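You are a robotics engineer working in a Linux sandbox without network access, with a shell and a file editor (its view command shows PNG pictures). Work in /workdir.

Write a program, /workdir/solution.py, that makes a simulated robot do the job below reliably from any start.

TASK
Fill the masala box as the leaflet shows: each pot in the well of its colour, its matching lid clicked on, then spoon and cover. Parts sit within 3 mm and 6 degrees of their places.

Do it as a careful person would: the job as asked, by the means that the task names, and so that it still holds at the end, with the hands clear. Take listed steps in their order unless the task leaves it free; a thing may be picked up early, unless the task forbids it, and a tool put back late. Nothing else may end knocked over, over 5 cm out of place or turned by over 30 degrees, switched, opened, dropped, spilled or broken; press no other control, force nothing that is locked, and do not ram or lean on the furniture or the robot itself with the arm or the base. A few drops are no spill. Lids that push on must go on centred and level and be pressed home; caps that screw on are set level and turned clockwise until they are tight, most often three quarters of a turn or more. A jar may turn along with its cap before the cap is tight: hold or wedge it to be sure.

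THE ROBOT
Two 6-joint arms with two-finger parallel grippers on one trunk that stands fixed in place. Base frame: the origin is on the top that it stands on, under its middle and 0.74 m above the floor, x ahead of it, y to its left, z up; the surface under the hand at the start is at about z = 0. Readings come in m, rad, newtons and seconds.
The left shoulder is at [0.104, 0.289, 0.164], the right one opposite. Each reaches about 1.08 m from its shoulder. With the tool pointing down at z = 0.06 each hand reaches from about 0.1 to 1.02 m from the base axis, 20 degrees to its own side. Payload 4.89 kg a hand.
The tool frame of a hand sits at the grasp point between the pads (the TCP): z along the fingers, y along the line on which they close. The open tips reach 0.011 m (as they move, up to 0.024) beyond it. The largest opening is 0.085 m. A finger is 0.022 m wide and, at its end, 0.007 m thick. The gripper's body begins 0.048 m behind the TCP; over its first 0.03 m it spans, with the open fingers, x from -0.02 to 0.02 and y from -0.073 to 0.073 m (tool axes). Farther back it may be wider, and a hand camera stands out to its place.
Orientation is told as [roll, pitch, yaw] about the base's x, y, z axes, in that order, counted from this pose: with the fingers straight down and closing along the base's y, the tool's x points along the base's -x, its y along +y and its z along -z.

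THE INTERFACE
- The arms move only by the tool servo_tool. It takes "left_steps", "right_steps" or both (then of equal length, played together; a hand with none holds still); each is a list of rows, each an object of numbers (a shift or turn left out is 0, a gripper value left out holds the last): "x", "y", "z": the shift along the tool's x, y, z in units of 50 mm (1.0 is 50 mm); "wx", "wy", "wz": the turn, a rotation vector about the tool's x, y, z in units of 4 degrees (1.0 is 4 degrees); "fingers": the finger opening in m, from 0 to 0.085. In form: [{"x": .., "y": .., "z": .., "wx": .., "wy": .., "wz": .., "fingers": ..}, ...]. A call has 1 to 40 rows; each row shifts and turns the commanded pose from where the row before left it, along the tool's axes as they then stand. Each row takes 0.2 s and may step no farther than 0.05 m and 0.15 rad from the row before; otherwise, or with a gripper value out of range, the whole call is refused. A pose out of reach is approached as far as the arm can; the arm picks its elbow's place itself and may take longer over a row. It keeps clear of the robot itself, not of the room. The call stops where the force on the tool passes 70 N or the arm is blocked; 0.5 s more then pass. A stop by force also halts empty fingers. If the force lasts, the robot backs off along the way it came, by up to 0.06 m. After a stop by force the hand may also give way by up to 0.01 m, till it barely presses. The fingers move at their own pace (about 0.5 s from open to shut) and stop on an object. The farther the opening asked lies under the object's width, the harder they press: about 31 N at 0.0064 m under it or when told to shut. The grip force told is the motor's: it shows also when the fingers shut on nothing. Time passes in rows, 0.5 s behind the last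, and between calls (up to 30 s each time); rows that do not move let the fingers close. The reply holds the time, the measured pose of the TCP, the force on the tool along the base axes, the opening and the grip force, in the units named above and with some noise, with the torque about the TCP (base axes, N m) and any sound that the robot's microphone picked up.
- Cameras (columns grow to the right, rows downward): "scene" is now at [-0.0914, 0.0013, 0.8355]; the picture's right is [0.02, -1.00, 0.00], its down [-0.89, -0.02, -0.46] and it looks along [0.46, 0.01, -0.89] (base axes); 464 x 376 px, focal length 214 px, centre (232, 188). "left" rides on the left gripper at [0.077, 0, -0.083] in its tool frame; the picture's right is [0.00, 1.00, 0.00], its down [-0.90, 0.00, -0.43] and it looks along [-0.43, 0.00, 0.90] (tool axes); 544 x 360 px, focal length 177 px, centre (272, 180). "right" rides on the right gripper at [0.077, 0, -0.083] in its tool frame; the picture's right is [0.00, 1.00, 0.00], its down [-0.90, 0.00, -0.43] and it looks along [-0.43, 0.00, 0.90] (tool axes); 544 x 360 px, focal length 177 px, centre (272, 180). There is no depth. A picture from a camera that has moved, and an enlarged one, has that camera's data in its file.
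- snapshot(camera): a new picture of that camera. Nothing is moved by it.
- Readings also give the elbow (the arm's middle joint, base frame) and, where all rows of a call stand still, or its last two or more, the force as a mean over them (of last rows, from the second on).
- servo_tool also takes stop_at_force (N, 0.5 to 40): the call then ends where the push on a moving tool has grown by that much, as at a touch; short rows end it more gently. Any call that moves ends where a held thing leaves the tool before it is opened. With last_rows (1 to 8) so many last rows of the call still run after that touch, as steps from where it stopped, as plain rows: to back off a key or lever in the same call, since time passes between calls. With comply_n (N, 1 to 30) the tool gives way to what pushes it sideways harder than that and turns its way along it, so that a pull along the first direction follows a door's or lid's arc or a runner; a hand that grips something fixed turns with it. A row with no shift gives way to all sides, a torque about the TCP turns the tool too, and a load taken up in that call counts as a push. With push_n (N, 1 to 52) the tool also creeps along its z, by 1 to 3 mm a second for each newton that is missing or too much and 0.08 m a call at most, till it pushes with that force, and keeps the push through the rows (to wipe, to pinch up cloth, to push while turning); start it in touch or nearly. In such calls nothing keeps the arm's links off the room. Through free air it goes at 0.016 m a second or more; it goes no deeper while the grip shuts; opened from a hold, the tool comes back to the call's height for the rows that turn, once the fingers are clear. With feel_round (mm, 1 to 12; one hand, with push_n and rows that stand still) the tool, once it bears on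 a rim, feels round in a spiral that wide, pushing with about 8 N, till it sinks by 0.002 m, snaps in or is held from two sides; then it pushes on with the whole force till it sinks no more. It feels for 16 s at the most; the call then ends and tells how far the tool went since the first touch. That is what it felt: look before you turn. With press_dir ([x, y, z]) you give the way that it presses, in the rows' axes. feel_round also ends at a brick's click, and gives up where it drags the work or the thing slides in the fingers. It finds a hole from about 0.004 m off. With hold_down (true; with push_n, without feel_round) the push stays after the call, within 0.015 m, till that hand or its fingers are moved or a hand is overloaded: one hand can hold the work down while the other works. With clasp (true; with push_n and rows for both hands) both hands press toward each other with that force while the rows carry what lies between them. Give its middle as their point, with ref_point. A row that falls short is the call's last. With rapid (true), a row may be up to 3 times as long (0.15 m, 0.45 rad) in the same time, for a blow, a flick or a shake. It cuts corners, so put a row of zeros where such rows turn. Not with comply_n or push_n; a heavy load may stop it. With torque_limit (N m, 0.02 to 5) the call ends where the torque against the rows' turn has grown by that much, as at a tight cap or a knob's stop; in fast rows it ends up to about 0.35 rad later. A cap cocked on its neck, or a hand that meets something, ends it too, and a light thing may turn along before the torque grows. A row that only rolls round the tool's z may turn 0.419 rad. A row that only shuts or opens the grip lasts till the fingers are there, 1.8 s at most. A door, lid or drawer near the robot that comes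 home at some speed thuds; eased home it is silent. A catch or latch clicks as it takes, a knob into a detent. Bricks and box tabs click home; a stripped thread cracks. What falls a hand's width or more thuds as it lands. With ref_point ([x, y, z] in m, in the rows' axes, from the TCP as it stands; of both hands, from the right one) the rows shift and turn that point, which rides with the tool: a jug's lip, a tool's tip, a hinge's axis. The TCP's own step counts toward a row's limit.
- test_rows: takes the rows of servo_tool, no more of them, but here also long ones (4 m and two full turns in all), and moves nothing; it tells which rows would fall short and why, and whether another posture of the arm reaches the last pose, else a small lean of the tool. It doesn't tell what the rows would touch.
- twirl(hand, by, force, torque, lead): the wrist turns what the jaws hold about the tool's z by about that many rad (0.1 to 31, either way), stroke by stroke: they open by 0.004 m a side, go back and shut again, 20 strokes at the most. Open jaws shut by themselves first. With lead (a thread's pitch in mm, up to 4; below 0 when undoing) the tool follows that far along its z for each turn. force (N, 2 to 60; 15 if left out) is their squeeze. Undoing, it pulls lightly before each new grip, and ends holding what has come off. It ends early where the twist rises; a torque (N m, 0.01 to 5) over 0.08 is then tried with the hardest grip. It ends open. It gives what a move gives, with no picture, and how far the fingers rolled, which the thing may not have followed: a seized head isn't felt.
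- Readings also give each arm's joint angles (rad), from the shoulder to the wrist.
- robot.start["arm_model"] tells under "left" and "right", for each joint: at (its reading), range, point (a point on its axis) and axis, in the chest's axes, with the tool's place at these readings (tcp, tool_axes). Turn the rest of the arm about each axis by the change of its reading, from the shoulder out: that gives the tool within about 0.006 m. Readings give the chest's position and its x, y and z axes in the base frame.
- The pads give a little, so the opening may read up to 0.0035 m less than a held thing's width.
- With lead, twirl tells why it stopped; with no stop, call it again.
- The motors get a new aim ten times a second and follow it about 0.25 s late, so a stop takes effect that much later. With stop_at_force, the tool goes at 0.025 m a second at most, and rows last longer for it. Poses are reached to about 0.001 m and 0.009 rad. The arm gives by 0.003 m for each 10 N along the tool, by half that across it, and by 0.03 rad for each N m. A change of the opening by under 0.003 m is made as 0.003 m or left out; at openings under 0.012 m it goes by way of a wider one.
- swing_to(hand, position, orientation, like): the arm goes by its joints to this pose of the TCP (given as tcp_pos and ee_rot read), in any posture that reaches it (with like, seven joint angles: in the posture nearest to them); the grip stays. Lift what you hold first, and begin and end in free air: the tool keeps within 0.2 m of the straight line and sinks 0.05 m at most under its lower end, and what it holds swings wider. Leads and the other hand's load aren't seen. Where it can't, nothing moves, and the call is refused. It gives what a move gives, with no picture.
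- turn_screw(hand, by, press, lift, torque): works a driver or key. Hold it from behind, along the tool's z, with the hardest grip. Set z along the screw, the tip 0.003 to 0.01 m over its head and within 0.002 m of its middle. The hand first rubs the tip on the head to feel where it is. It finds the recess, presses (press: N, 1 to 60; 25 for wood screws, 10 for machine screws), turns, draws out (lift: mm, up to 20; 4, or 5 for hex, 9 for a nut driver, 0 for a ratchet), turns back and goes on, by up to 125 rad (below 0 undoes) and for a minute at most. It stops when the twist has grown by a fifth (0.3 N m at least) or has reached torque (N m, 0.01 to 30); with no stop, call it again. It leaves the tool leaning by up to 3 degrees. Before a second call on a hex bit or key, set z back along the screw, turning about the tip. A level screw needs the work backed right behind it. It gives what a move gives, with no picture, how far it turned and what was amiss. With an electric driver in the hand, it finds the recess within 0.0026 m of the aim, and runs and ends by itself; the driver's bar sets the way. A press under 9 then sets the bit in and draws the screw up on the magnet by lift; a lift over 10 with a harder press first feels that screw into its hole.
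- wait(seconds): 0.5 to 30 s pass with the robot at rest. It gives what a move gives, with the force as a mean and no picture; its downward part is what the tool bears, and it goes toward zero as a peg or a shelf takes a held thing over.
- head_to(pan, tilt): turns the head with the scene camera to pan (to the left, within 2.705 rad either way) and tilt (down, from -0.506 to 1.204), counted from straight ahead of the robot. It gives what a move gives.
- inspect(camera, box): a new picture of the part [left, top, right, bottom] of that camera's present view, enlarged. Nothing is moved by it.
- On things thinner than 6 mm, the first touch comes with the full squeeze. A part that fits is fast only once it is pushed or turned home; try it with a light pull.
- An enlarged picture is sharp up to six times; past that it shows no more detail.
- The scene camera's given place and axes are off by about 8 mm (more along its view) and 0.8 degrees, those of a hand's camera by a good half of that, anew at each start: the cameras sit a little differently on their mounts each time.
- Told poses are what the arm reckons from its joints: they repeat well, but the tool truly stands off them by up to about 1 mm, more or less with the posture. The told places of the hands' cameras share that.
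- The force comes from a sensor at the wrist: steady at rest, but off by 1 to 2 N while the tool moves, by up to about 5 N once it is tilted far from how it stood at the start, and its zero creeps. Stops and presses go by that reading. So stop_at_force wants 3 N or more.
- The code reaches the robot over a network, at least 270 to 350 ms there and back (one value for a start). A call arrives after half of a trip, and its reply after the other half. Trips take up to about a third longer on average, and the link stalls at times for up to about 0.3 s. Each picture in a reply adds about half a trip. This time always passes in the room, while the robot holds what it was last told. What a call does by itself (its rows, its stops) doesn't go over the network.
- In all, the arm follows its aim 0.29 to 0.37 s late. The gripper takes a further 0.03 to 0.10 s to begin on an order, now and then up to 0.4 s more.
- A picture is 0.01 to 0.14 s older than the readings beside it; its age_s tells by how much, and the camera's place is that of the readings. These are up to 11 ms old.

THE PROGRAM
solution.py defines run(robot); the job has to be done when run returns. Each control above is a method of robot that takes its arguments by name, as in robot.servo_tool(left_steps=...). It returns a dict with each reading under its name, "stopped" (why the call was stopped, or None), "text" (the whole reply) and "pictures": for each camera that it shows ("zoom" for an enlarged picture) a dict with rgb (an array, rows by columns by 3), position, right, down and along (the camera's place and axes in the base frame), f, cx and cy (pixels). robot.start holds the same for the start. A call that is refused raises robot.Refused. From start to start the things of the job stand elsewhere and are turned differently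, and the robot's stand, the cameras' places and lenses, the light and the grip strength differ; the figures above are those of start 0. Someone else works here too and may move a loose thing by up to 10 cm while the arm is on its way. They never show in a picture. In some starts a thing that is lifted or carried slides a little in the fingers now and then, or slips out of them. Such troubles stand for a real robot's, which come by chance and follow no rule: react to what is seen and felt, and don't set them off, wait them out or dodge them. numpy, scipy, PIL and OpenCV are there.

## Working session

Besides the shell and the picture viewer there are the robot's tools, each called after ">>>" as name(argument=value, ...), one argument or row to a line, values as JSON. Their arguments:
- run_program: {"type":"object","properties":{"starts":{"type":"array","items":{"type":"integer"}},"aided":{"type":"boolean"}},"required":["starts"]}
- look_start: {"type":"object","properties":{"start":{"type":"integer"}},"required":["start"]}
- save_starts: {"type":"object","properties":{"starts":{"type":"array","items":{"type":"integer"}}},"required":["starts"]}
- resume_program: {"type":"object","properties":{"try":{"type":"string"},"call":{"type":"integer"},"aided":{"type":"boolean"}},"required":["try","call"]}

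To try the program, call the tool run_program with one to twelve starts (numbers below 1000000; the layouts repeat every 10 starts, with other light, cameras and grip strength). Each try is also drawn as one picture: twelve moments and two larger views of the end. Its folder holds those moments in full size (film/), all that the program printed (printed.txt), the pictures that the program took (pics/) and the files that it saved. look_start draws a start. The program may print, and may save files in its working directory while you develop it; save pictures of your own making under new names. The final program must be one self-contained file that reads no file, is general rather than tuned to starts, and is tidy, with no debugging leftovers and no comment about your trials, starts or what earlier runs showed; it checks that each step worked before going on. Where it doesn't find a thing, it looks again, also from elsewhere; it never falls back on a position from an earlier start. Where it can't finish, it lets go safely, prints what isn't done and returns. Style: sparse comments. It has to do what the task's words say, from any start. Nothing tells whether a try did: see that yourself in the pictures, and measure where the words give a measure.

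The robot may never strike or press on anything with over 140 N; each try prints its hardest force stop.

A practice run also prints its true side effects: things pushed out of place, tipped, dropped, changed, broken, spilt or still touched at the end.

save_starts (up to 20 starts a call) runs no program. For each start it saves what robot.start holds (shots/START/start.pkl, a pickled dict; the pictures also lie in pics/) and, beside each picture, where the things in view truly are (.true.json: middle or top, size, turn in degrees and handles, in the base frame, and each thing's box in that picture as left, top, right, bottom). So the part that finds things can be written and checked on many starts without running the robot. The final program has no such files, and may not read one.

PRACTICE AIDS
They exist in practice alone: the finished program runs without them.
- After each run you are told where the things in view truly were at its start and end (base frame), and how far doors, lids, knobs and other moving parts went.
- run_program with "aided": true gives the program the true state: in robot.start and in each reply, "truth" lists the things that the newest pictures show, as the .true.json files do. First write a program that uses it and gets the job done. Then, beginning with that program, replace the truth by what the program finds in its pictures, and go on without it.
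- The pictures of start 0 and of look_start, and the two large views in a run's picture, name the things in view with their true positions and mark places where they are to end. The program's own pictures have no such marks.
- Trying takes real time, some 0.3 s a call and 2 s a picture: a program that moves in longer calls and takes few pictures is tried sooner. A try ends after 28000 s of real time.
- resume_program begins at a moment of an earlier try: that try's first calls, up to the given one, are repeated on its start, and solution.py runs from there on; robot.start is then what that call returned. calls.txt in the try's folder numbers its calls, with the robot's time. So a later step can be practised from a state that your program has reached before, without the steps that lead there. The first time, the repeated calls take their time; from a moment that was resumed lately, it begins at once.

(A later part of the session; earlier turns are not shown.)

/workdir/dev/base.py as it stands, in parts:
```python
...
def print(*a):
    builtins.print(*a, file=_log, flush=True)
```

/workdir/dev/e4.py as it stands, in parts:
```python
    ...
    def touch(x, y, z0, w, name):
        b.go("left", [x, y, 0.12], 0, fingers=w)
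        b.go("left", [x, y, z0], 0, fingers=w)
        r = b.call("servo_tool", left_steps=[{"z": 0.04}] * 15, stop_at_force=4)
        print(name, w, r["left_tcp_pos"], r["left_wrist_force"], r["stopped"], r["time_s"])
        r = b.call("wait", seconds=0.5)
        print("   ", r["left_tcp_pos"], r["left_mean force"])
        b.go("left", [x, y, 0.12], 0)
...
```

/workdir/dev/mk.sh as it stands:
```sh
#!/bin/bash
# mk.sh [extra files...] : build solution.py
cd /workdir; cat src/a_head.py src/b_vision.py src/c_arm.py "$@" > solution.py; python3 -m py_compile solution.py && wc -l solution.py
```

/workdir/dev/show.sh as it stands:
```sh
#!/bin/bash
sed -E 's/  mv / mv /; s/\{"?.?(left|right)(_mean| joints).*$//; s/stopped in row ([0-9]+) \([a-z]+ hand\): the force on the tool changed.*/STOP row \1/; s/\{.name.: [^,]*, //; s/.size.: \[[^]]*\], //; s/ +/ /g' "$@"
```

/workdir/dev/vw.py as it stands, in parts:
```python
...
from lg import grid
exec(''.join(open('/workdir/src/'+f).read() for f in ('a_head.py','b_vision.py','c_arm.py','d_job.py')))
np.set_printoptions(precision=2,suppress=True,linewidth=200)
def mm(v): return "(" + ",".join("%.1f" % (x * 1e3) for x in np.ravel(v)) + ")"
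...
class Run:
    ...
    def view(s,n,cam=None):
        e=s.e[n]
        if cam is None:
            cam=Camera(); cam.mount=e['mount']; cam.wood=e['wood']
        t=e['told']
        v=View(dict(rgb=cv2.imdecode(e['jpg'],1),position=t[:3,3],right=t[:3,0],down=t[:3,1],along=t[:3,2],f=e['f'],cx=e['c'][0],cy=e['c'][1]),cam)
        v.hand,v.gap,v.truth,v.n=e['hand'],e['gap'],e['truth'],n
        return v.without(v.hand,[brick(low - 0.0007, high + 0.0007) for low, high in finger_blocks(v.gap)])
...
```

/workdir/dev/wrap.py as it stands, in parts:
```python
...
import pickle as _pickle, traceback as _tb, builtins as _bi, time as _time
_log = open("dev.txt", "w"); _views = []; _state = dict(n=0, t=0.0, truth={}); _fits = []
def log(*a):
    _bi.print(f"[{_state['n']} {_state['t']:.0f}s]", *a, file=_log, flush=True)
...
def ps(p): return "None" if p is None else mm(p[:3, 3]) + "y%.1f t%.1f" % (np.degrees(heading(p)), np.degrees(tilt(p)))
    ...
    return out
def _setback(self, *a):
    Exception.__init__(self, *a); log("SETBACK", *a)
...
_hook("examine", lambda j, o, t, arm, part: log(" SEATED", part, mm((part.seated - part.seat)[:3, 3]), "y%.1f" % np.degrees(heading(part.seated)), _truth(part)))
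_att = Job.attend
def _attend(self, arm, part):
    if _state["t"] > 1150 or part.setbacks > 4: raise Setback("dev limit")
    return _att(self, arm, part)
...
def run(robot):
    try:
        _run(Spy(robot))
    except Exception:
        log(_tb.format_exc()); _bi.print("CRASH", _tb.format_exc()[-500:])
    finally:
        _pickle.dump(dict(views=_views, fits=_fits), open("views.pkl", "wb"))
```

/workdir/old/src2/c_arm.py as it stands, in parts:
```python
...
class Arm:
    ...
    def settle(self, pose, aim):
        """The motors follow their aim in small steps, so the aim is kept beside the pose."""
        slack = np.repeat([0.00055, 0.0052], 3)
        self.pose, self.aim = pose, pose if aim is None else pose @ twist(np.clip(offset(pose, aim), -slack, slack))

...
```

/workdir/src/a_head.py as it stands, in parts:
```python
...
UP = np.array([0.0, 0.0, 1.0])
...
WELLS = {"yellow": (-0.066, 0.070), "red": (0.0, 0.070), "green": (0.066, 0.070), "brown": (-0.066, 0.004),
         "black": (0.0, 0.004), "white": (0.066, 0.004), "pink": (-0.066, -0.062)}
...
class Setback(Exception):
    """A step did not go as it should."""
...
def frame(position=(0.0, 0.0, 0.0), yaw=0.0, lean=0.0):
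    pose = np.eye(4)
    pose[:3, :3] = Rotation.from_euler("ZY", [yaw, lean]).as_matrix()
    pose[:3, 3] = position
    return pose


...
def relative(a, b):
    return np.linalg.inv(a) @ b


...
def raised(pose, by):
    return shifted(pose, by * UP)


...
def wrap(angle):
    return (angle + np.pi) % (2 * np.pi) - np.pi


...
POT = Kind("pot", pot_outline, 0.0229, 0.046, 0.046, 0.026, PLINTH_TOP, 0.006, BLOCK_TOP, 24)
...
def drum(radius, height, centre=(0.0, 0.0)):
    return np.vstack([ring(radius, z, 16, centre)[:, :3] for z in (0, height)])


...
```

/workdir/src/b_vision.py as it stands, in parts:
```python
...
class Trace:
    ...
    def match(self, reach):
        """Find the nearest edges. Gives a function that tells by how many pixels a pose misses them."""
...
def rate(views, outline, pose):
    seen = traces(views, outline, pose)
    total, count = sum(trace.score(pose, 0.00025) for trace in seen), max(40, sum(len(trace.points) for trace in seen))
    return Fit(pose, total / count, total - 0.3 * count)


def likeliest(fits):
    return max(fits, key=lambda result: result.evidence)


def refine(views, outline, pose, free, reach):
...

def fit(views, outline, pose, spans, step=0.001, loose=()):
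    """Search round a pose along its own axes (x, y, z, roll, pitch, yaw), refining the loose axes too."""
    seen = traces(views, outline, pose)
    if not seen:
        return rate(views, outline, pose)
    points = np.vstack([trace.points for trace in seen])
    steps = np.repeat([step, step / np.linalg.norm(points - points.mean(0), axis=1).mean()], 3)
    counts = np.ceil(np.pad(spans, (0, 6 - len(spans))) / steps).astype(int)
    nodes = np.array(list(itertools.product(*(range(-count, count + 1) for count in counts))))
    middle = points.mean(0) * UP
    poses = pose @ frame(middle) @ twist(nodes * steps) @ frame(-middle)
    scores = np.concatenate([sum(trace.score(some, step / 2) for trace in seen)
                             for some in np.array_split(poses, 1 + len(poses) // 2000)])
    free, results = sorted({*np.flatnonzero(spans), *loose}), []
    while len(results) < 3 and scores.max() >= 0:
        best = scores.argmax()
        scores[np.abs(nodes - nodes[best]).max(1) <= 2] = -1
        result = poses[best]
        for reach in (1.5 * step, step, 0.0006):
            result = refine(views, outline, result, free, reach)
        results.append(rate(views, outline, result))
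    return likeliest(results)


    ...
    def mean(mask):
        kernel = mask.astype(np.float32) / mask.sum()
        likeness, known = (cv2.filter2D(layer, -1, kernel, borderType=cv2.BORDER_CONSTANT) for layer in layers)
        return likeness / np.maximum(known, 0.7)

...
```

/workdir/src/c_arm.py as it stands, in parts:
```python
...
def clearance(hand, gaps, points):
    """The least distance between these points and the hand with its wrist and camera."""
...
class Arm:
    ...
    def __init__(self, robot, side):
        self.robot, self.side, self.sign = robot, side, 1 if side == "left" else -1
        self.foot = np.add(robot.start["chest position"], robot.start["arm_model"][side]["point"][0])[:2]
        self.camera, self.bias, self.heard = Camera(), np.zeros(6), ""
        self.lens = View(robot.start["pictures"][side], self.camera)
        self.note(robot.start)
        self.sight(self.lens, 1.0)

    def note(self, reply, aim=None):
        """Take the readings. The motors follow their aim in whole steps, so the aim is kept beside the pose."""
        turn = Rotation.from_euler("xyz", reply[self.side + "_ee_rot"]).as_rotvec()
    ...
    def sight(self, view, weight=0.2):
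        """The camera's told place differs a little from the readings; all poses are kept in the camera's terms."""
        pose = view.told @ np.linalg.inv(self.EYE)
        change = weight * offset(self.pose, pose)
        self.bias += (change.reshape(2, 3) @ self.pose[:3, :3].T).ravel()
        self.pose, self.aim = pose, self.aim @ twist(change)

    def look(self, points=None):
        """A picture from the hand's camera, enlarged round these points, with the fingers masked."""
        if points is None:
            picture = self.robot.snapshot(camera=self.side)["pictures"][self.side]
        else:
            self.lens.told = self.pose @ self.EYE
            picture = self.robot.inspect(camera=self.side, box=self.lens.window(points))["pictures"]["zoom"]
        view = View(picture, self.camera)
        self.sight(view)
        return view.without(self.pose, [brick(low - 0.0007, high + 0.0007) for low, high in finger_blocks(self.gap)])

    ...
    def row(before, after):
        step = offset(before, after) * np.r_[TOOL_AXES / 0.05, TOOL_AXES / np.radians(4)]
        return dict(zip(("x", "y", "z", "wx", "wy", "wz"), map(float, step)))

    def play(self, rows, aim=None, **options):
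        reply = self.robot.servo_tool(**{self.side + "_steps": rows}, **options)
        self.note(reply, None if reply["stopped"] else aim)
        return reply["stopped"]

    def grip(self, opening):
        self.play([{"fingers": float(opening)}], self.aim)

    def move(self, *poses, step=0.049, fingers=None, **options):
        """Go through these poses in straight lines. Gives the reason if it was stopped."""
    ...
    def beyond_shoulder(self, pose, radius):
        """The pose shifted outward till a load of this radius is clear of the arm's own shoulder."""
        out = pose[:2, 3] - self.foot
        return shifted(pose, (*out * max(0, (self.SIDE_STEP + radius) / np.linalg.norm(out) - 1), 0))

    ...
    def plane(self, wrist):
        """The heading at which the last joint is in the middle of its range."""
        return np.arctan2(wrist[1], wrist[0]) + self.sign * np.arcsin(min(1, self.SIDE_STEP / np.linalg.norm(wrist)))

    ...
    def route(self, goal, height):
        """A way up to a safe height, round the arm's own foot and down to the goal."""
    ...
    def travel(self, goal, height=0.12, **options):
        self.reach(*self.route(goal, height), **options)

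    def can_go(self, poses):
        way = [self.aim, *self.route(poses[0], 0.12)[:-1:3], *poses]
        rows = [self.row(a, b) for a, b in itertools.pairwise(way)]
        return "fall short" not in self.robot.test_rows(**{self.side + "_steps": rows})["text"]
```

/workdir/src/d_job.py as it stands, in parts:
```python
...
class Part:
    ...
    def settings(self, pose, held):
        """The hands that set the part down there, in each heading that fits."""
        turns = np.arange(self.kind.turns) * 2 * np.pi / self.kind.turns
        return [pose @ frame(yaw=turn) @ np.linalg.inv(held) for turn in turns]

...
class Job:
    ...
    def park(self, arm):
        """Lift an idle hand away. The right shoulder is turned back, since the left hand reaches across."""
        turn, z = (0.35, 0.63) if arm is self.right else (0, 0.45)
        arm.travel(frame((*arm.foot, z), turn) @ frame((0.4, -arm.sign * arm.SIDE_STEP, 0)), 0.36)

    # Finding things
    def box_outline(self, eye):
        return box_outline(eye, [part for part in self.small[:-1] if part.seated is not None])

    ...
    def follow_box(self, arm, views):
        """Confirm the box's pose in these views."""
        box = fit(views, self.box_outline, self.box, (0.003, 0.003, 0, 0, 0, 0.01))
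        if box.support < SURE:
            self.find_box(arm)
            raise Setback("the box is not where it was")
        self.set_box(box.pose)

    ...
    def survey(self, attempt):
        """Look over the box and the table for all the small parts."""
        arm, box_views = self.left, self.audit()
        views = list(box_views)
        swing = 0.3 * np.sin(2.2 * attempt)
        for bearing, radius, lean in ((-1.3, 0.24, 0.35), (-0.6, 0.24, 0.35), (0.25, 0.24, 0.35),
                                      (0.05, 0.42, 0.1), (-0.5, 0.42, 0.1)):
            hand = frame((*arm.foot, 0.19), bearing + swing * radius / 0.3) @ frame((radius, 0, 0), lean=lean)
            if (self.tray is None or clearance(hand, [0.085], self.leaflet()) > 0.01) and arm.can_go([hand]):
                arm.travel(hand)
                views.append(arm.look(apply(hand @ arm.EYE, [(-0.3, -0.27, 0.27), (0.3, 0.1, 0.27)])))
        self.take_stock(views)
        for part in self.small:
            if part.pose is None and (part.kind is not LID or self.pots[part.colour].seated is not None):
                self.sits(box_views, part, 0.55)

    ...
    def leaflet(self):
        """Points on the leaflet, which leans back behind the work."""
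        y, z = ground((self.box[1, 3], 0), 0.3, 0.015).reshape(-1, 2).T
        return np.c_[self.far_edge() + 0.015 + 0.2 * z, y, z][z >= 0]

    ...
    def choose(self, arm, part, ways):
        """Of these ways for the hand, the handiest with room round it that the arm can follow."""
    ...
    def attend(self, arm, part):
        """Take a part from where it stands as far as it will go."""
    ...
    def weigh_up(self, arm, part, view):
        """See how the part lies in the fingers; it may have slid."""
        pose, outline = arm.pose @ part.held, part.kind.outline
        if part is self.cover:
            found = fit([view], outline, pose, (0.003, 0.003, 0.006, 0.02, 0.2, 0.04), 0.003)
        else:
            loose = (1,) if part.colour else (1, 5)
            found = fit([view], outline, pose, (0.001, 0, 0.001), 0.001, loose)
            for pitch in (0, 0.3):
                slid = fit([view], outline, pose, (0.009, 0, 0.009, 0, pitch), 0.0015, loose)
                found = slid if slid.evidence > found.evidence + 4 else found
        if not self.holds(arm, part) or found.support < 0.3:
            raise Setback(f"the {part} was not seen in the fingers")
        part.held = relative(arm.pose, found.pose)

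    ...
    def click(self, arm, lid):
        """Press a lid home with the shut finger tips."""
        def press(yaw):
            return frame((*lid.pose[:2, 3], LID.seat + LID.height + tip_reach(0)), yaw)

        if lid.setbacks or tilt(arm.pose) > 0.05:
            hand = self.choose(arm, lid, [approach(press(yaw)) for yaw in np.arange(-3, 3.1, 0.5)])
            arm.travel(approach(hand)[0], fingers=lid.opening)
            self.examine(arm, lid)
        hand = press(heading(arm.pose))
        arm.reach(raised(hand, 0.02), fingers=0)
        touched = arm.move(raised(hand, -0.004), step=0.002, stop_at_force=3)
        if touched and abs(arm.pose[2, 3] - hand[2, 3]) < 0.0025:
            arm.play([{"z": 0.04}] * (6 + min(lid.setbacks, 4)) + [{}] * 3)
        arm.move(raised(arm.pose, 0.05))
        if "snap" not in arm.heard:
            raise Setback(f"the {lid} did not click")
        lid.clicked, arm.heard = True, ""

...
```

View /workdir/v/a.png

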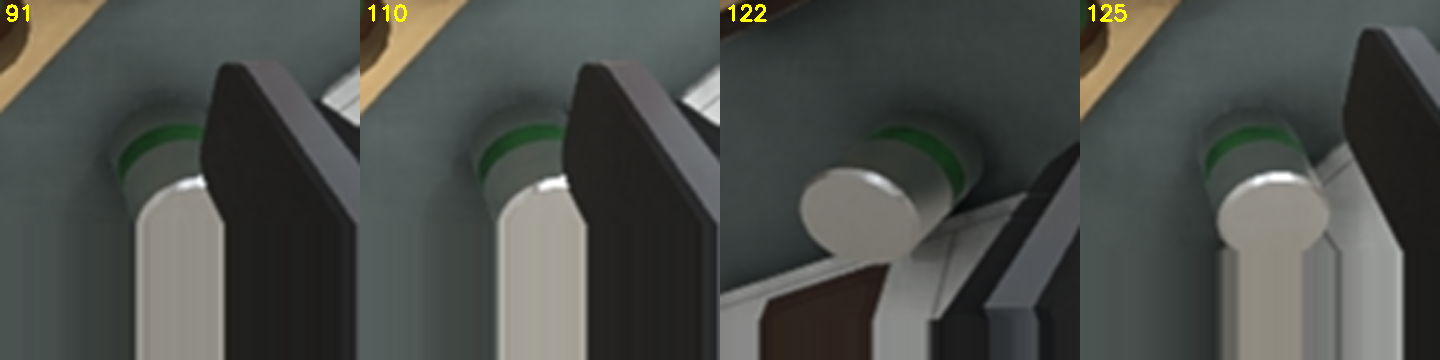

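```bash
cd /workdir; awk -F'[][ ]' '($2>=240 && $2<=254) || ($2>=262 && $2<=290)' runs/017_start7/dev.txt | grep -v -E "fit .* (box|sunk) " | dev/show.sh | cut -c1-190
```

```text
[240 444s] mv l 2 (393.5,-130.7,107.0) -0.01 0.00 -0.79 F [0.4, -0.3, 1.1] gap 0.0521 30.6 
[240 444s] over green lid (-0.0,0.1)
[241 447s] mv l 14 stop_at_force=5 (393.7,-130.8,82.3) -0.01 0.01 -0.79 F [-0.2, 0.7, 1.6] gap 0.0521 29.9 STOP touch 
[241 447s] down green lid (0.1,0.1,0.4,-0.6,5.7,-3.3)
[242 449s] mv l 1 (393.8,-130.8,82.2) -0.01 0.01 -0.79 F [0.0, 0.5, 0.8] gap 0.064 0.0 
[243 450s] mv l 3 (393.6,-130.7,154.0) -0.01 0.00 -0.79 F [0.2, -0.9, 0.0] gap 0.064 0.0 
[244 450s] SEATED green lid (0.5,1.2,0.0) y-0.0 true (394.0,-131.0,58.0) y101 t0
[244 450s] == click green lid
[245 453s] mv l 1 (393.3,-130.0,116.6) -0.00 -0.00 -0.79 F [0.0, 0.0, 0.8] gap 0.0 25.8 
[246 456s] mv l 13 stop_at_force=3 (393.6,-130.7,94.0) -0.00 -0.00 -0.79 F [0.2, -0.5, 3.6] gap 0.0 22.1 
[247 458s] mv l 2 (393.4,-130.5,143.5) -0.00 -0.00 -0.79 F [0.5, -0.4, 1.1] gap 0.0 25.8 
[247 458s] SETBACK the green lid did not click
[247 458s] == attend green lid
[247 458s] == click green lid
[248 458s] chose 0s (395.0,-131.1,94.2)y0.0 t0.0 room (6.2) r (644.9)
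[249 461s] mv l 10 (393.3,-130.8,168.8) -0.00 -0.01 0.00 F [0.7, -0.6, 0.8] gap 0.0637 0.0 
[250 461s] SEATED green lid (0.1,1.0,0.0) y-0.0 true (394.0,-131.0,58.0) y101 t0
[251 464s] mv l 2 (393.3,-130.8,116.2) 0.00 -0.00 -0.00 F [0.6, -0.1, 0.8] gap 0.0 25.6 
[252 467s] mv l 12 stop_at_force=3 (393.0,-131.0,94.0) -0.00 -0.00 -0.00 F [0.2, -0.2, 1.3] gap 0.0 21.8 STOP touch 
[253 470s] mv l 10 (393.4,-131.5,92.1) -0.01 -0.00 -0.00 F [-4.5, 2.4, 27.4] gap 0.0 21.8 {'heard': 'snap'}
[254 472s] mv l 2 (393.0,-130.9,130.2) -0.00 -0.00 -0.00 F [-0.5, -0.3, -0.1] gap 0.0 25.8 
[254 472s] == attend brown lid
[262 487s] mv l 5 (124.3,264.3,87.9) -0.00 0.58 -1.04 F [-1.8, 2.5, 1.6] gap 0.0524 32.0 
[263 487s] chose 0s (331.4,1.4,82.6)y0.2 t33.4 room (3.3) r (581.5)
[264 491s] mv l 13 (384.6,1.1,110.3) 0.00 0.58 0.01 F [-0.7, -0.4, 1.8] gap 0.0524 31.5 
[265 491s] fit 265 lid (381.3,1.5,86.5)y0.1 t0.2 q0.61 n67 moved (-1.1,-0.0,3.1)
[265 491s] fit 265 lid (381.3,1.5,86.6)y0.1 t0.2 q0.61 n67 moved (-1.1,-0.0,3.1)
[265 491s] fit 265 lid (381.4,1.5,86.5)y0.1 t1.7 q0.61 n67 moved (-0.9,-0.0,3.1)
[265 491s] SLID brown lid (-1.1,-0.0,3.1,0.0,-0.0,-0.0) true (380.0,1.0,86.0) y165 t1
[266 493s] mv l 2 (333.2,1.3,106.8) 0.00 0.58 0.01 F [0.5, -0.3, 1.6] gap 0.0524 31.7 
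[266 493s] over brown lid (0.0,-0.2)
[267 497s] mv l 14 stop_at_force=5 (333.4,1.5,82.1) 0.00 0.58 0.01 F [-0.1, -0.1, 3.1] gap 0.0524 31.3 STOP touch 
[267 497s] down brown lid (0.2,-0.0,0.2,2.2,-3.1,1.2)
[268 498s] mv l 1 (333.4,1.5,82.0) 0.00 0.58 0.01 F [-0.2, -0.5, 2.1] gap 0.0645 0.1 
[269 500s] mv l 3 (360.5,1.7,145.6) 0.00 0.58 0.01 F [-0.2, -0.7, 1.6] gap 0.0645 0.0 
[270 500s] SEATED brown lid (-0.1,1.2,0.0) y0.0 true (328.0,1.0,58.0) y165 t0
[270 500s] == click brown lid
[271 500s] chose 0s (329.5,1.5,94.2)y-28.6 t0.0 room (8.4) r (497.8)
[272 503s] mv l 8 (328.6,1.3,168.5) 0.00 0.01 -0.50 F [0.0, 0.0, 0.1] gap 0.0645 0.0 
[273 503s] SEATED brown lid (0.1,1.5,0.0) y0.0 true (328.0,1.0,58.0) y165 t0
[274 505s] mv l 2 (327.9,1.4,116.7) 0.00 0.01 -0.51 F [-0.4, 0.0, 0.8] gap 0.0 26.0 
[275 509s] mv l 13 stop_at_force=3 (328.2,1.2,94.0) 0.00 0.01 -0.50 F [-0.6, -0.2, 3.6] gap 0.0 22.0 
[276 510s] mv l 2 (327.8,1.7,143.5) 0.00 0.01 -0.50 F [0.4, -0.3, 0.2] gap 0.0 25.8 
[276 510s] SETBACK the brown lid did not click
[276 510s] == attend brown lid
[276 510s] == click brown lid
[277 510s] chose 0s (329.3,1.5,94.2)y28.6 t0.0 room (8.3) r (497.7)
[278 514s] mv l 12 (327.9,1.5,168.9) 0.00 0.00 0.50 F [-0.6, 0.7, 0.1] gap 0.0637 0.0 
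[279 514s] SEATED brown lid (-0.1,1.5,0.0) y-0.0 true (328.0,1.0,58.0) y165 t0
[280 516s] mv l 2 (328.4,0.8,116.6) 0.00 0.00 0.50 F [-0.3, 0.7, 0.7] gap 0.0 26.0 
[281 520s] mv l 13 stop_at_force=3 (327.9,1.1,94.1) 0.00 0.00 0.50 F [-0.5, 1.0, 3.8] gap 0.0 22.6 
[282 521s] mv l 2 (327.6,1.3,144.0) 0.00 0.00 0.50 F [-0.4, 0.4, 0.9] gap 0.0 25.2 
[282 521s] SETBACK the brown lid did not click
[282 521s] == attend brown lid
[282 521s] == click brown lid
[283 521s] chose 0s (329.3,1.5,94.2)y57.3 t0.0 room (7.0) r (497.6)
[284 524s] mv l 7 (327.5,0.9,168.2) -0.00 0.00 1.00 F [-0.6, 0.2, -0.1] gap 0.0637 0.1 
[285 524s] SEATED brown lid (-0.4,1.2,0.0) y0.0 true (328.0,1.0,58.0) y166 t0
[286 526s] mv l 2 (327.7,0.5,116.7) 0.00 -0.01 1.00 F [0.3, 0.2, 1.3] gap 0.0 25.5 
[287 530s] mv l 13 stop_at_force=3 (327.6,0.5,94.0) -0.00 -0.01 1.00 F [0.2, 0.2, 1.6] gap 0.0 22.1 STOP touch 
[288 531s] mv l 2 (327.1,1.2,144.0) -0.00 -0.01 1.00 F [-0.4, 0.4, 0.9] gap 0.0 25.8 {'heard': 'snap'}
[288 531s] == attend black lid
[289 531s] chose 0s (319.3,206.3,22.8)y0.0 t0.0 room (7.1) r (336.0)
[290 537s] mv l 16 (317.7,205.7,96.6) 0.00 0.00 0.00 F [0.7, 0.7, 1.3] gap 0.0645 0.2 
```

```bash
cd /workdir; awk -F'[][ ]' '($2>=169 && $2<=186)' runs/017_start5/dev.txt | dev/show.sh | cut -c1-170; for s in 8 22; do tail -16 runs/017_start$s/dev.txt | dev/show.sh | cut -c1-170; done; grep -c feel_round runs/017_start*/dev.txt
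```

```text
[169 331s] mv l 10 (365.3,15.0,107.7) -0.00 0.33 -0.39 F [0.6, 1.1, -0.3] gap 0.0528 32.0 
[170 331s] fit 170 lid (364.3,16.2,83.0)y-22.2 t0.2 q0.73 n80 moved (-0.4,0.2,0.8)
[170 331s] fit 170 lid (364.3,16.3,83.1)y-22.2 t0.2 q0.73 n79 moved (-0.5,0.2,0.9)
[170 331s] fit 170 lid (364.8,16.0,81.7)y-22.2 t7.3 q0.76 n69 moved (0.0,-0.0,-0.4)
[170 331s] held yellow lid (-0.5,0.0,0.8,-0.0,-0.0,-0.0) true (364.0,15.0,83.0) y88 t0
[170 331s] fit 170 box (254.0,-38.6,0.0)y-81.9 t0.0 q0.63 n122 moved (0.7,-0.3,0.0)
[170 331s] fit 170 sunk (314.7,36.3,20.0)y-81.9 t0.0 q0.72 n96 moved (0.7,-0.4,0.0)
[171 333s] mv l 2 (315.6,35.1,107.2) -0.00 0.33 -0.39 F [2.1, 1.7, -0.7] gap 0.0528 31.8 
[171 333s] over yellow lid (-0.0,-0.0)
[172 337s] mv l 14 stop_at_force=5 (315.3,35.2,82.8) -0.00 0.33 -0.39 F [1.6, 0.9, 0.6] gap 0.0528 31.7 STOP touch 
[172 337s] down yellow lid (-0.3,-0.1,0.1,-2.6,3.0,-5.9)
[173 338s] mv l 1 (315.3,35.2,82.8) -0.00 0.33 -0.39 F [1.5, 1.0, 0.2] gap 0.0635 0.1 
[174 340s] mv l 3 (330.6,29.0,152.2) -0.00 0.33 -0.39 F [1.4, 1.7, -0.4] gap 0.0635 0.0 
[175 340s] fit 175 box (256.9,-37.8,0.0)y-82.2 t0.0 q0.62 n100 moved (2.9,0.8,0.0)
[175 340s] fit 175 sunk (314.2,36.4,58.0)y-82.2 t0.0 q0.73 n88 moved (-3.1,-0.7,0.0)
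[175 340s] fit 175 sunk (319.6,40.0,20.0)y-82.2 t0.0 q0.28 n96 moved (2.3,2.9,0.0)
[175 340s] fit 175 lid (314.1,36.8,57.9)y-22.1 t2.9 q0.73 n88 moved (-0.2,0.4,-0.2)
[175 340s] SETBACK the yellow lid does not sit in its place
[175 340s] == attend yellow lid
[176 340s] chose 1s (314.2,36.7,80.4)y7.9 t0.0 room (2.9) r (460.0)
[177 344s] mv l 8 (314.0,35.8,152.8) -0.00 -0.01 0.15 F [0.6, 0.6, 0.0] gap 0.0635 0.0 
[178 344s] fit 178 lid (314.4,36.4,57.9)y-22.1 t0.0 q0.72 n108 moved (0.3,-0.3,-0.0)
[178 344s] fit 178 lid (314.3,36.4,58.1)y-22.1 t0.5 q0.72 n108 moved (0.2,-0.3,0.1)
[179 348s] mv l 2 stop_at_force=5 (314.2,35.7,103.1) -0.00 -0.00 0.14 F [0.6, 0.7, 0.2] gap 0.0635 0.1 
[180 351s] mv l 8 stop_at_force=4 (314.4,35.6,80.8) -0.00 -0.00 0.14 F [0.9, 0.6, -0.2] gap 0.0635 0.0 
[181 351s] fit 181 lid (314.3,36.1,58.6)y-22.1 t0.0 q0.72 n109 moved (-0.1,-0.3,0.6)
[182 354s] mv l 1 (314.5,35.6,81.1) 0.00 -0.00 0.14 F [0.7, 0.5, -0.2] gap 0.0521 32.0 
[183 356s] mv l 5 (314.0,35.9,152.8) 0.01 0.00 0.14 F [0.3, 0.5, -0.6] gap 0.0521 31.7 
[184 356s] chose 0s (317.3,37.2,79.5)y-22.2 t0.2 room (3.3) r (460.4)
[185 359s] mv l 8 (368.0,15.5,104.4) -0.01 -0.00 -0.38 F [0.0, 1.1, -0.5] gap 0.0521 32.3 
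[186 359s] fit 186 lid (367.5,15.6,82.1)y-21.9 t0.2 q0.71 n83 moved (-0.4,-0.3,-0.4)
[186 359s] fit 186 lid (367.5,15.6,82.1)y-21.9 t0.2 q0.71 n83 moved (-0.4,-0.3,-0.4)
[186 359s] fit 186 lid (367.2,15.7,82.5)y-21.9 t0.7 q0.71 n83 moved (-0.7,-0.1,0.0)
[186 359s] held yellow lid (-0.2,-0.4,-0.4,0.0,0.0,0.0) true (367.0,15.0,82.0) y58 t0
[186 359s] fit 186 box (253.5,-38.5,0.0)y-82.2 t0.0 q0.64 n116 moved (-3.4,-0.8,0.0)
[186 359s] fit 186 sunk (314.6,36.2,20.0)y-82.2 t0.0 q0.68 n96 moved (0.7,-0.2,0.0)
[378 723s] mv r 5 (380.6,-385.9,159.2) 0.00 0.00 -0.05 F [0.1, -0.3, -4.6] gap 0.03 29.7 
[379 723s] chose 0s (288.4,-30.1,107.5)y8.5 t0.3 room (14.0) r (453.0)
[380 727s] mv r 13 (287.5,-30.4,169.8) -0.01 0.00 0.15 F [0.5, -0.5, -3.8] gap 0.03 29.5 
[381 727s] fit 381 cover (286.7,-30.7,81.8)y98.6 t0.5 q0.64 n181 moved (0.0,0.2,-0.1)
[381 727s] held cover (0.2,-0.0,-0.1,-2.0,8.3,7.1) true (286.0,-31.0,81.0) y-81 t0
[381 727s] fit 381 box (287.4,-30.8,0.0)y98.3 t0.0 q0.56 n132 moved (0.3,-0.2,0.0)
[382 729s] mv r 1 (288.2,-31.6,170.2) 0.00 -0.00 0.14 F [0.6, -0.1, -4.2] gap 0.03 29.8 
[382 729s] over cover (-0.2,0.0)
[383 734s] mv r 22 stop_at_force=7 (288.7,-31.5,107.7) 0.00 -0.00 0.14 F [-1.0, 0.3, -0.3] gap 0.03 29.6 STOP touch 
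[383 734s] down cover (-0.3,-0.5,-0.1,-4.2,0.9,-4.8)
[384 736s] mv r 1 (288.6,-31.4,107.7) 0.00 -0.00 0.14 F [-0.3, 0.3, 1.0] gap 0.0459 0.1 
[385 737s] mv r 3 (288.2,-31.7,179.8) 0.00 -0.00 0.14 F [0.2, 0.2, -0.1] gap 0.0459 0.1 
[386 737s] fit 386 box (286.1,-30.7,0.0)y98.3 t0.0 q0.56 n64 moved (-1.4,0.2,0.0)
[386 737s] fit 386 sunk (287.4,-30.8,20.0)y98.2 t0.0 q0.61 n247 moved (1.3,-0.1,0.0)
[386 737s] SEATED cover (-0.3,-1.3,0.0) y-0.0 true (288.0,-32.0,20.0) y-82 t0
[387 742s] mv r 14 (390.5,-156.5,629.9) 0.00 0.00 0.36 F [0.2, 0.3, 0.5] gap 0.0459 0.0 
[348 677s] mv r 6 (353.0,-427.3,159.8) -0.00 0.17 0.16 F [-0.1, -1.0, -4.8] gap 0.03 42.9 
[349 677s] chose 0s (272.0,-85.3,108.6)y20.7 t9.9 room (13.7) r (430.7)
[350 681s] mv r 13 (271.6,-84.3,171.5) 0.00 0.17 0.36 F [0.5, -1.6, -4.8] gap 0.03 43.5 
[351 681s] fit 351 cover (275.8,-82.7,80.9)y19.6 t1.4 q0.57 n163 moved (4.8,2.8,-1.8)
[351 681s] SLID cover (5.5,0.9,-1.8,-25.7,-2.5,-16.7) true (277.0,-83.0,81.0) y110 t0
[351 681s] fit 351 box (270.0,-85.6,0.0)y-69.5 t0.0 q0.66 n117 moved (-0.8,0.5,0.0)
[352 683s] mv r 1 (267.4,-89.1,173.3) 0.02 0.17 0.38 F [0.6, -1.2, -4.9] gap 0.03 42.9 
[352 683s] over cover (0.3,-0.1)
[353 689s] mv r 22 stop_at_force=7 (267.0,-89.1,113.4) 0.02 0.17 0.38 F [-0.1, -0.5, -5.2] gap 0.03 42.5 STOP touch 
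[353 689s] down cover (0.3,-0.2,2.9,-3.6,-4.1,-2.3)
[354 690s] mv r 1 (268.1,-89.2,113.4) 0.02 0.17 0.38 F [0.2, -1.6, -0.1] gap 0.046 0.0 
[355 692s] mv r 3 (276.2,-87.9,184.8) 0.02 0.17 0.38 F [0.6, -1.6, -0.5] gap 0.046 0.1 
[356 692s] fit 356 box (270.0,-84.8,0.0)y-69.5 t0.0 q0.62 n67 moved (0.0,0.8,0.0)
[356 692s] fit 356 sunk (271.1,-86.6,20.0)y-69.8 t0.0 q0.62 n232 moved (1.1,-1.8,-0.0)
[356 692s] SEATED cover (2.1,0.4,0.0) y-0.3 true (272.0,-86.0,20.0) y110 t0
[357 696s] mv r 14 (391.0,-158.5,628.9) 0.00 -0.00 0.35 F [0.6, -1.1, 0.0] gap 0.046 0.1 
runs/017_start1/dev.txt:2
runs/017_start22/dev.txt:2
runs/017_start26/dev.txt:2
runs/017_start33/dev.txt:0
runs/017_start5/dev.txt:2
runs/017_start7/dev.txt:0
runs/017_start8/dev.txt:2
runs/017_start9/dev.txt:1
```

```bash
cd /workdir/dev; cat > t16.py <<'E'
from vw import *
import re,glob,os
for d in sorted(glob.glob('/workdir/runs/01[67]_start*')):
    name=os.path.basename(d); r=Run(name); L=open(d+'/dev.txt').read().split('\n')
    mv={}; touch=[]
    for l in L:
        m=re.match(r'\[(\d+) \d+s\]\s+mv (\w) (\d+) (.*?)\(([-\d.,]+)\) (\S+) (\S+) (\S+) F',l)
        if m:
            mv[int(m[1])]=(m[2],np.array(eval(m[5])),float(m[7]),float(m[8]))
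            if 'stop_at_force=3' in m[4] and 'STOP' in l: touch.append(eval(m[5])[2])
    out=[]
    for side in 'lr':
        B=[(e['hand'][:3,3]*1e3-mv[n-1][1],mv[n-1][3],mv[n-1][2]) for n,e in r.e.items() if n-1 in mv and mv[n-1][0]==side==e['side'][0]]
        b=np.array([x[0] for x in B]); out+= [side,b.mean(0).round(1),b.std(0).round(1), mm([e for e in r.e.values() if e['side'][0]==side][-1]['mount'][:3,3])]
    print(name,*out,'touch %.1f'%np.mean(touch) if touch else '')
E
python3 t16.py
```

```text
016_start0 l [ 0.2 -1.4 -0.8] [0.2 0.2 0.2] (1.2,-1.8,-3.9) r [ 0.3 -1.  -0.1] [0.2 0.1 0.4] (0.2,-2.3,0.9) touch 94.1
016_start1 l [-0.8 -0.8 -0.7] [0.2 0.2 0.2] (-4.6,-0.0,5.3) r [-0.  -0.5 -1.7] [0.2 0.7 0.3] (0.0,0.0,0.0) 
016_start2 l [ 0.5  1.3 -0.8] [0.2 0.2 0.2] (4.6,2.0,0.6) r [ 0.3  1.  -0.1] [0.2 0.1 0.1] (-0.6,1.3,-8.1) touch 94.5
016_start3 l [ 0.8  0.7 -0.8] [0.2 0.2 0.2] (-1.2,-1.0,-9.3) r [ 1.4  0.6 -2.6] [0.3 0.6 0.2] (4.5,-0.8,-13.7) touch 94.2
016_start4 l [-1.1  0.6 -1. ] [0.2 0.2 0.3] (-3.5,4.0,1.8) r [-0.7  0.3 -0.2] [0.2 0.2 0.2] (-0.8,-3.2,10.3) touch 94.4
016_start6 l [-0.4 -0.7 -0.6] [0.2 0.2 0.2] (-0.9,-2.2,-4.6) r [-0.1 -0.6 -0.1] [0.1 0.1 0.2] (-4.8,-4.4,7.9) touch 94.5
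017_start1 l [-0.8 -0.8 -0.7] [0.2 0.2 0.3] (-4.8,0.1,5.3) r [ 0.2 -0.6 -1.6] [0.2 0.4 0.1] (-0.3,1.8,-13.0) touch 94.5
017_start22 l [ 0.6 -0.7 -0.6] [0.2 0.2 0.2] (-3.9,-3.8,-6.0) r [ 0.4 -0.5 -0.2] [0.1 0.1 0.1] (-3.3,-1.0,1.9) touch 95.4
017_start26 l [-1.   0.3 -0.9] [0.2 0.2 0.2] (-1.1,-1.2,-3.5) r [-0.8  0.2 -0.2] [0.1 0.1 0.1] (1.4,1.8,0.3) touch 94.4
017_start33 l [-0.  -1.1 -0.7] [0.2 0.2 0.2] (-3.9,1.1,5.3) r [ 0.1 -0.9 -0.2] [0.2 0.1 0.2] (0.0,0.0,0.0) 
017_start5 l [ 0.   0.7 -0.6] [0.2 0.2 0.2] (3.0,1.3,9.4) r [ 0.1  0.5 -0.1] [0.2 0.1 0.1] (1.0,-0.5,-5.3) touch 95.0
017_start7 l [ 1.6  0.1 -2.2] [0.3 0.4 0.2] (-4.0,4.9,-13.7) r [ 0.9  0.2 -0. ] [0.1 0.1 0.1] (0.0,0.0,0.0) touch 94.1
017_start8 l [ 0.8  0.  -0.7] [0.2 0.2 0.2] (-0.3,1.0,2.3) r [ 0.5  0.1 -0.2] [0.1 0.2 0.1] (-1.9,-6.4,-3.3) touch 94.1
017_start9 l [-1.1 -0.3 -1. ] [0.2 0.2 0.2] (-1.1,2.8,-2.9) r [-0.1 -0.2 -2.8] [0.2 0.6 0.2] (-0.3,5.6,-14.1) touch 95.4
```

```bash
cd /workdir/dev; cat > t16.py <<'E'
from vw import *
import re,glob,os
for d in sorted(glob.glob('/workdir/runs/01[67]_start*')):
    name=os.path.basename(d); r=Run(name); L=open(d+'/dev.txt').read().split('\n')
    mv={}
    for l in L:
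        m=re.match(r'\[(\d+) \d+s\]\s+mv (\w) (\d+) (.*?)\(([-\d.,]+)\) (\S+) (\S+) (\S+) F',l)
        if m: mv[int(m[1])]=(m[2],np.array(eval(m[5])))
    out=[]
    for side in 'lr':
        B=[(e['hand'][:3,3]*1e3-mv[n-1][1],e['hand'][:3,:3]) for n,e in r.e.items() if n-1 in mv and mv[n-1][0]==side==e['side'][0]]
        A=np.vstack([np.c_[np.eye(3),R] for _,R in B]+[0.1*np.eye(6)]); y=np.r_[np.concatenate([b for b,_ in B]),np.zeros(6)]
        x=np.linalg.lstsq(A,y,rcond=None)[0]; out+=[side,x.round(1),(y-A@x)[:-6].std().round(2)]
    print(name,*out)
E
python3 t16.py
```

```text
016_start0 l [ 0.2 -1.3 -1.   0.1 -0.2  0.2] 0.18 r [ 0.3 -0.9 -0.2 -0.  -0.1  0.1] 0.25
016_start1 l [-0.8 -0.7 -0.5  0.1 -0.1 -0.2] 0.19 r [-0.5 -0.7 -0.4  0.8  0.2 -1.3] 0.28
016_start2 l [ 0.4  1.2 -0.7  0.1  0.1 -0. ] 0.18 r [ 0.3  0.9 -0.6 -0.   0.   0.5] 0.16
016_start3 l [ 0.7  0.7 -1.   0.   0.   0.2] 0.19 r [ 0.5  0.6 -1.7  1.1 -0.1 -0.9] 0.14
016_start4 l [-1.1  0.6 -0.8  0.   0.1 -0.2] 0.2 r [-0.8  0.4 -0.7  0.  -0.1  0.5] 0.18
016_start6 l [-0.5 -0.7 -0.6  0.1  0.  -0. ] 0.18 r [-0.1 -0.6 -0.4 -0.   0.   0.3] 0.14
017_start1 l [-0.8 -0.7 -0.6  0.  -0.1 -0.1] 0.2 r [-0.3 -0.6 -0.4  0.7  0.  -1.2] 0.15
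017_start22 l [ 0.6 -0.7 -0.4  0.1  0.  -0.2] 0.19 r [ 0.5 -0.4  0.4 -0.  -0.  -0.5] 0.12
017_start26 l [-1.   0.3 -0.8  0.   0.  -0. ] 0.2 r [-0.8  0.2  0.2  0.  -0.  -0.5] 0.1
017_start33 l [-0.2 -1.1 -0.6  0.2  0.  -0. ] 0.18 r [ 0.1 -0.9 -1.3 -0.   0.   1.1] 0.16
017_start5 l [ 0.   0.8 -0.7  0.  -0.   0.1] 0.18 r [ 0.1  0.5  0.2 -0.  -0.  -0.3] 0.15
017_start7 l [ 1.1  0.2 -0.7  0.8  0.  -1.5] 0.17 r [ 0.8  0.2  0.2  0.1 -0.1 -0.3] 0.12
017_start8 l [ 0.8  0.1 -0.8  0.  -0.1  0.1] 0.18 r [ 0.5  0.  -0.6 -0.1  0.1  0.4] 0.14
017_start9 l [-1.1 -0.3 -1.  -0.1 -0.1  0.1] 0.18 r [-0.8 -0.1 -0.6  1.  -0.2 -2.1] 0.14
```

```bash
cd /workdir; cat > dev/ed.py <<'E'
H,V,A,J=('/workdir/src/'+f for f in ('a_head.py','b_vision.py','c_arm.py','d_job.py'))
def sub(f,a,b):
    s=open(f).read(); assert s.count(a)==1,(f,a,s.count(a)); open(f,'w').write(s.replace(a,b))
E
cd dev; python3 - <<'E'
from ed import *
sub(A,'''        self.note(robot.start)
        self.sight(self.lens, 1.0)
''','''        self.note(robot.start)
        depth = (self.lens.told - self.pose @ self.EYE)[2, 3] / self.lens.told[2, 2]
        self.eye = self.EYE @ frame(depth * UP)
        self.sight(self.lens, 1.0)
''')
sub(A,"pose = view.told @ np.linalg.inv(self.EYE)","pose = view.told @ np.linalg.inv(self.eye)")
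sub(A,"self.lens.told = self.pose @ self.EYE","self.lens.told = self.pose @ self.eye")
sub(J,"hand @ arm.EYE","hand @ arm.eye")
sub(J,"arm.SIDE_STEP, 0)), 0.36)","arm.SIDE_STEP, 0)),\n                   0.36 if abs(arm.pose[1, 3]) > 0.5 else 0.2)")
sub(J,'''        touched = arm.move(raised(hand, -0.004), step=0.002, stop_at_force=3)
        if touched and abs(arm.pose[2, 3] - hand[2, 3]) < 0.0025:
''','''        arm.move(raised(hand, -0.006), step=0.002, stop_at_force=3)
        if abs(arm.pose[2, 3] - hand[2, 3]) < 0.003:
''')
sub(V,'''        result = poses[best]
        for reach in (1.5 * step, step, 0.0006):
            result = refine(views, outline, result, free, reach)
        results.append(rate(views, outline, result))
    return likeliest(results)
''','''        results.append(settle(views, outline, poses[best], free, 1.5 * step))
    return likeliest(results)


def track(views, outline, pose, free, *searches):
    """Fit a thing that has most likely stayed where it was; a wider search wins only by a clear lead."""
    best = settle(views, outline, pose, free, 0.0012)
    for spans, step in searches:
        found = fit(views, outline, pose, spans, step, free)
        best = found if found.evidence > best.evidence + 4 else best
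    return best
''')
sub(V,'''def fit(views, outline, pose, spans''','''def settle(views, outline, pose, free, reach):
    for value in np.geomspace(reach, 0.0006, 3 if reach < 0.003 else 4):
        pose = refine(views, outline, pose, free, value)
    return rate(views, outline, pose)


def fit(views, outline, pose, spans''')
sub(J,"box = fit(views, self.box_outline, self.box, (0.003, 0.003, 0, 0, 0, 0.01))","box = track(views, self.box_outline, self.box, [0, 1, 5], ((0.005, 0.005, 0, 0, 0, 0.03), 0.0012))")
sub(J,'''        pose, outline = arm.pose @ part.held, part.kind.outline
        if part is self.cover:
            found = fit([view], outline, pose, (0.003, 0.003, 0.006, 0.02, 0.2, 0.04), 0.003)
        else:
            loose = (1,) if part.colour else (1, 5)
            found = fit([view], outline, pose, (0.001, 0, 0.001), 0.001, loose)
            for pitch in (0, 0.3):
                slid = fit([view], outline, pose, (0.009, 0, 0.009, 0, pitch), 0.0015, loose)
                found = slid if slid.evidence > found.evidence + 4 else found
''','''        free = [0, 1, 2] if part.colour else [0, 1, 2, 5]
        if part is self.cover:
            searches = [((0.006, 0.006, 0.006, 0.02, 0.2, 0.04), 0.003)]
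        else:
            searches = [((0.009, 0, 0.009, 0, pitch), 0.0015) for pitch in (0, 0.3)]
        found = track([view], part.kind.outline, arm.pose @ part.held, free, *searches)
''')
sub('/workdir/dev/wrap.py','''def _setback(self''','''_track = track
def track(views, outline, pose, *a, **k):
    out = _track(views, outline, pose, *a, **k)
    log("  track", getattr(views[0], "n", -1), outline.__name__[:-8], ps(out[0]), "q%.2f" % out[1], "moved", mm((out[0] - pose)[:3, 3]))
    return out
def _setback(self''')
sub('/workdir/dev/wrap.py',"dict(views=_views, fits=_fits)","dict(views=_views, fits=_fits, dumps=_dumps)")
sub('/workdir/dev/wrap.py',"_fits = []\n","_fits = []; _dumps = []\n")
sub('/workdir/dev/wrap.py','_state["t"] > 1150','_state["t"] > _LIMIT')
sub('/workdir/dev/wrap.py','_att = Job.attend','_LIMIT = 1500\n_att = Job.attend')
E
cat > drop.py <<'E'


# ---- dev only: let go on purpose in mid-carry, to see how parts come to rest ----
_rng = None
def _name(part):
    N = dict(zip(WELLS, ("turmeric", "chilli", "fenugreek", "cumin", "mustard", "salt", "rock salt")))
    return {"pot": N.get(part.colour, "") + " pot", "lid": part.colour + " spice lid", "spoon": "wooden spice spoon", "cover": "masala box cover"}[part.kind.name]
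def _look_round(self, arm, centre, radius):
    views = []
    for turn in (-2.3, -0.8, 0.8, 2.3):
        hand = frame((*centre, 0.18), arm.plane(centre - arm.foot) + turn) @ frame((-0.03, 0, 0))
        hand = arm.beyond_shoulder(hand, 0.14)
        if clearance(hand, [0.085], self.leaflet()) > 0.01 and arm.can_go([hand]):
            arm.travel(hand, fingers=0.085)
            views.append(arm.look(drum(radius, 0.08) + (*centre, 0)))
    return views
_place = Job.place
def _drop_place(self, arm, part):
    global _rng, _mode
    if _rng is None:
        seed = int(abs(self.robot.start["left_tcp_pos"][0]) * 1e4); _rng = np.random.default_rng(seed); _mode = "pot" if self.box[1, 3] > -0.035 else "lid"
    if getattr(part, "dropped", False) or (part.kind is POT) != (_mode == "pot") or part is self.cover:
        return _place(self, arm, part)
    part.dropped = True
    hand = self.choose(arm, part, [[part.hover(hand), hand] for hand in part.settings(self.box @ part.seat, part.held)])
    hover = part.hover(hand); way = [arm.aim, *arm.route(hover, hover[2, 3])]
    k = int(_rng.integers(2, len(way) - 1))
    rows = [arm.row(a, b) | ({"fingers": part.kind.width + 0.008} if i >= k - 1 else {}) for i, (a, b) in enumerate(itertools.pairwise(way[:k + 2]))]
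    arm.play(rows); centre = arm.pose[:2, 3].copy(); before = part.pose; part.held = part.pose = None
    arm.move(raised(arm.pose, 0.05)); self.robot.wait(seconds=2)
    views = _look_round(self, arm, centre, 0.15)
    t = _state["truth"][_name(part)]
    log("DROPPED", part, "at", mm(centre), "->", mm(t["centre"]), "tilt", t["tilt"], "foot", t["foot_top_z"][0], "rel box", mm(relative(self.box, frame(t["centre"]))[:2, 3]), "views", [v.n for v in views])
    _dumps.append(dict(part=str(part), centre=centre, views=[v.n for v in views], truth=dict(_state["truth"]), name=_name(part), box=self.box, tray=self.tray, cover=self.cover_place,
                       parts={str(p): (p.pose, p.seated) for p in self.parts}, skipped=[_name(p) for p in _skipped]))
    if t["tilt"] > 3 or t["foot_top_z"][0] > 0.006:
        _skipped.append(part); self.small.remove(part); self.parts.remove(part)
    raise Setback("dropped on purpose")
_skipped = []
Job.place = _drop_place
_obst = Job.obstacles
Job.obstacles = lambda self, part: np.vstack([_obst(self, part)] + [drum(0.03, 0.001) + (*_state["truth"][_name(p)]["centre"][:2], _state["truth"][_name(p)]["foot_top_z"][1]) for p in _skipped])
Job.box_outline = lambda self, eye: box_outline(eye, [p for p in self.small if p.colour and p.seated is not None])
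def _fill(self):
    for part in list(self.small):
        if _mode_is("pot") and part.kind is not POT: break
        while part in self.small and not part.done and part.setbacks < 3:
            self.attend(self.left, part)
        if part.held is not None:
            self.left.grip(part.opening); part.held = None
    raise Setback("data collected")
_mode_is = lambda m: globals().get("_mode") == m
Job.fill = _fill
E
cd ..; dev/mk.sh src/d_job.py dev/wrap.py dev/drop.py
```

```text
1361 solution.py
```

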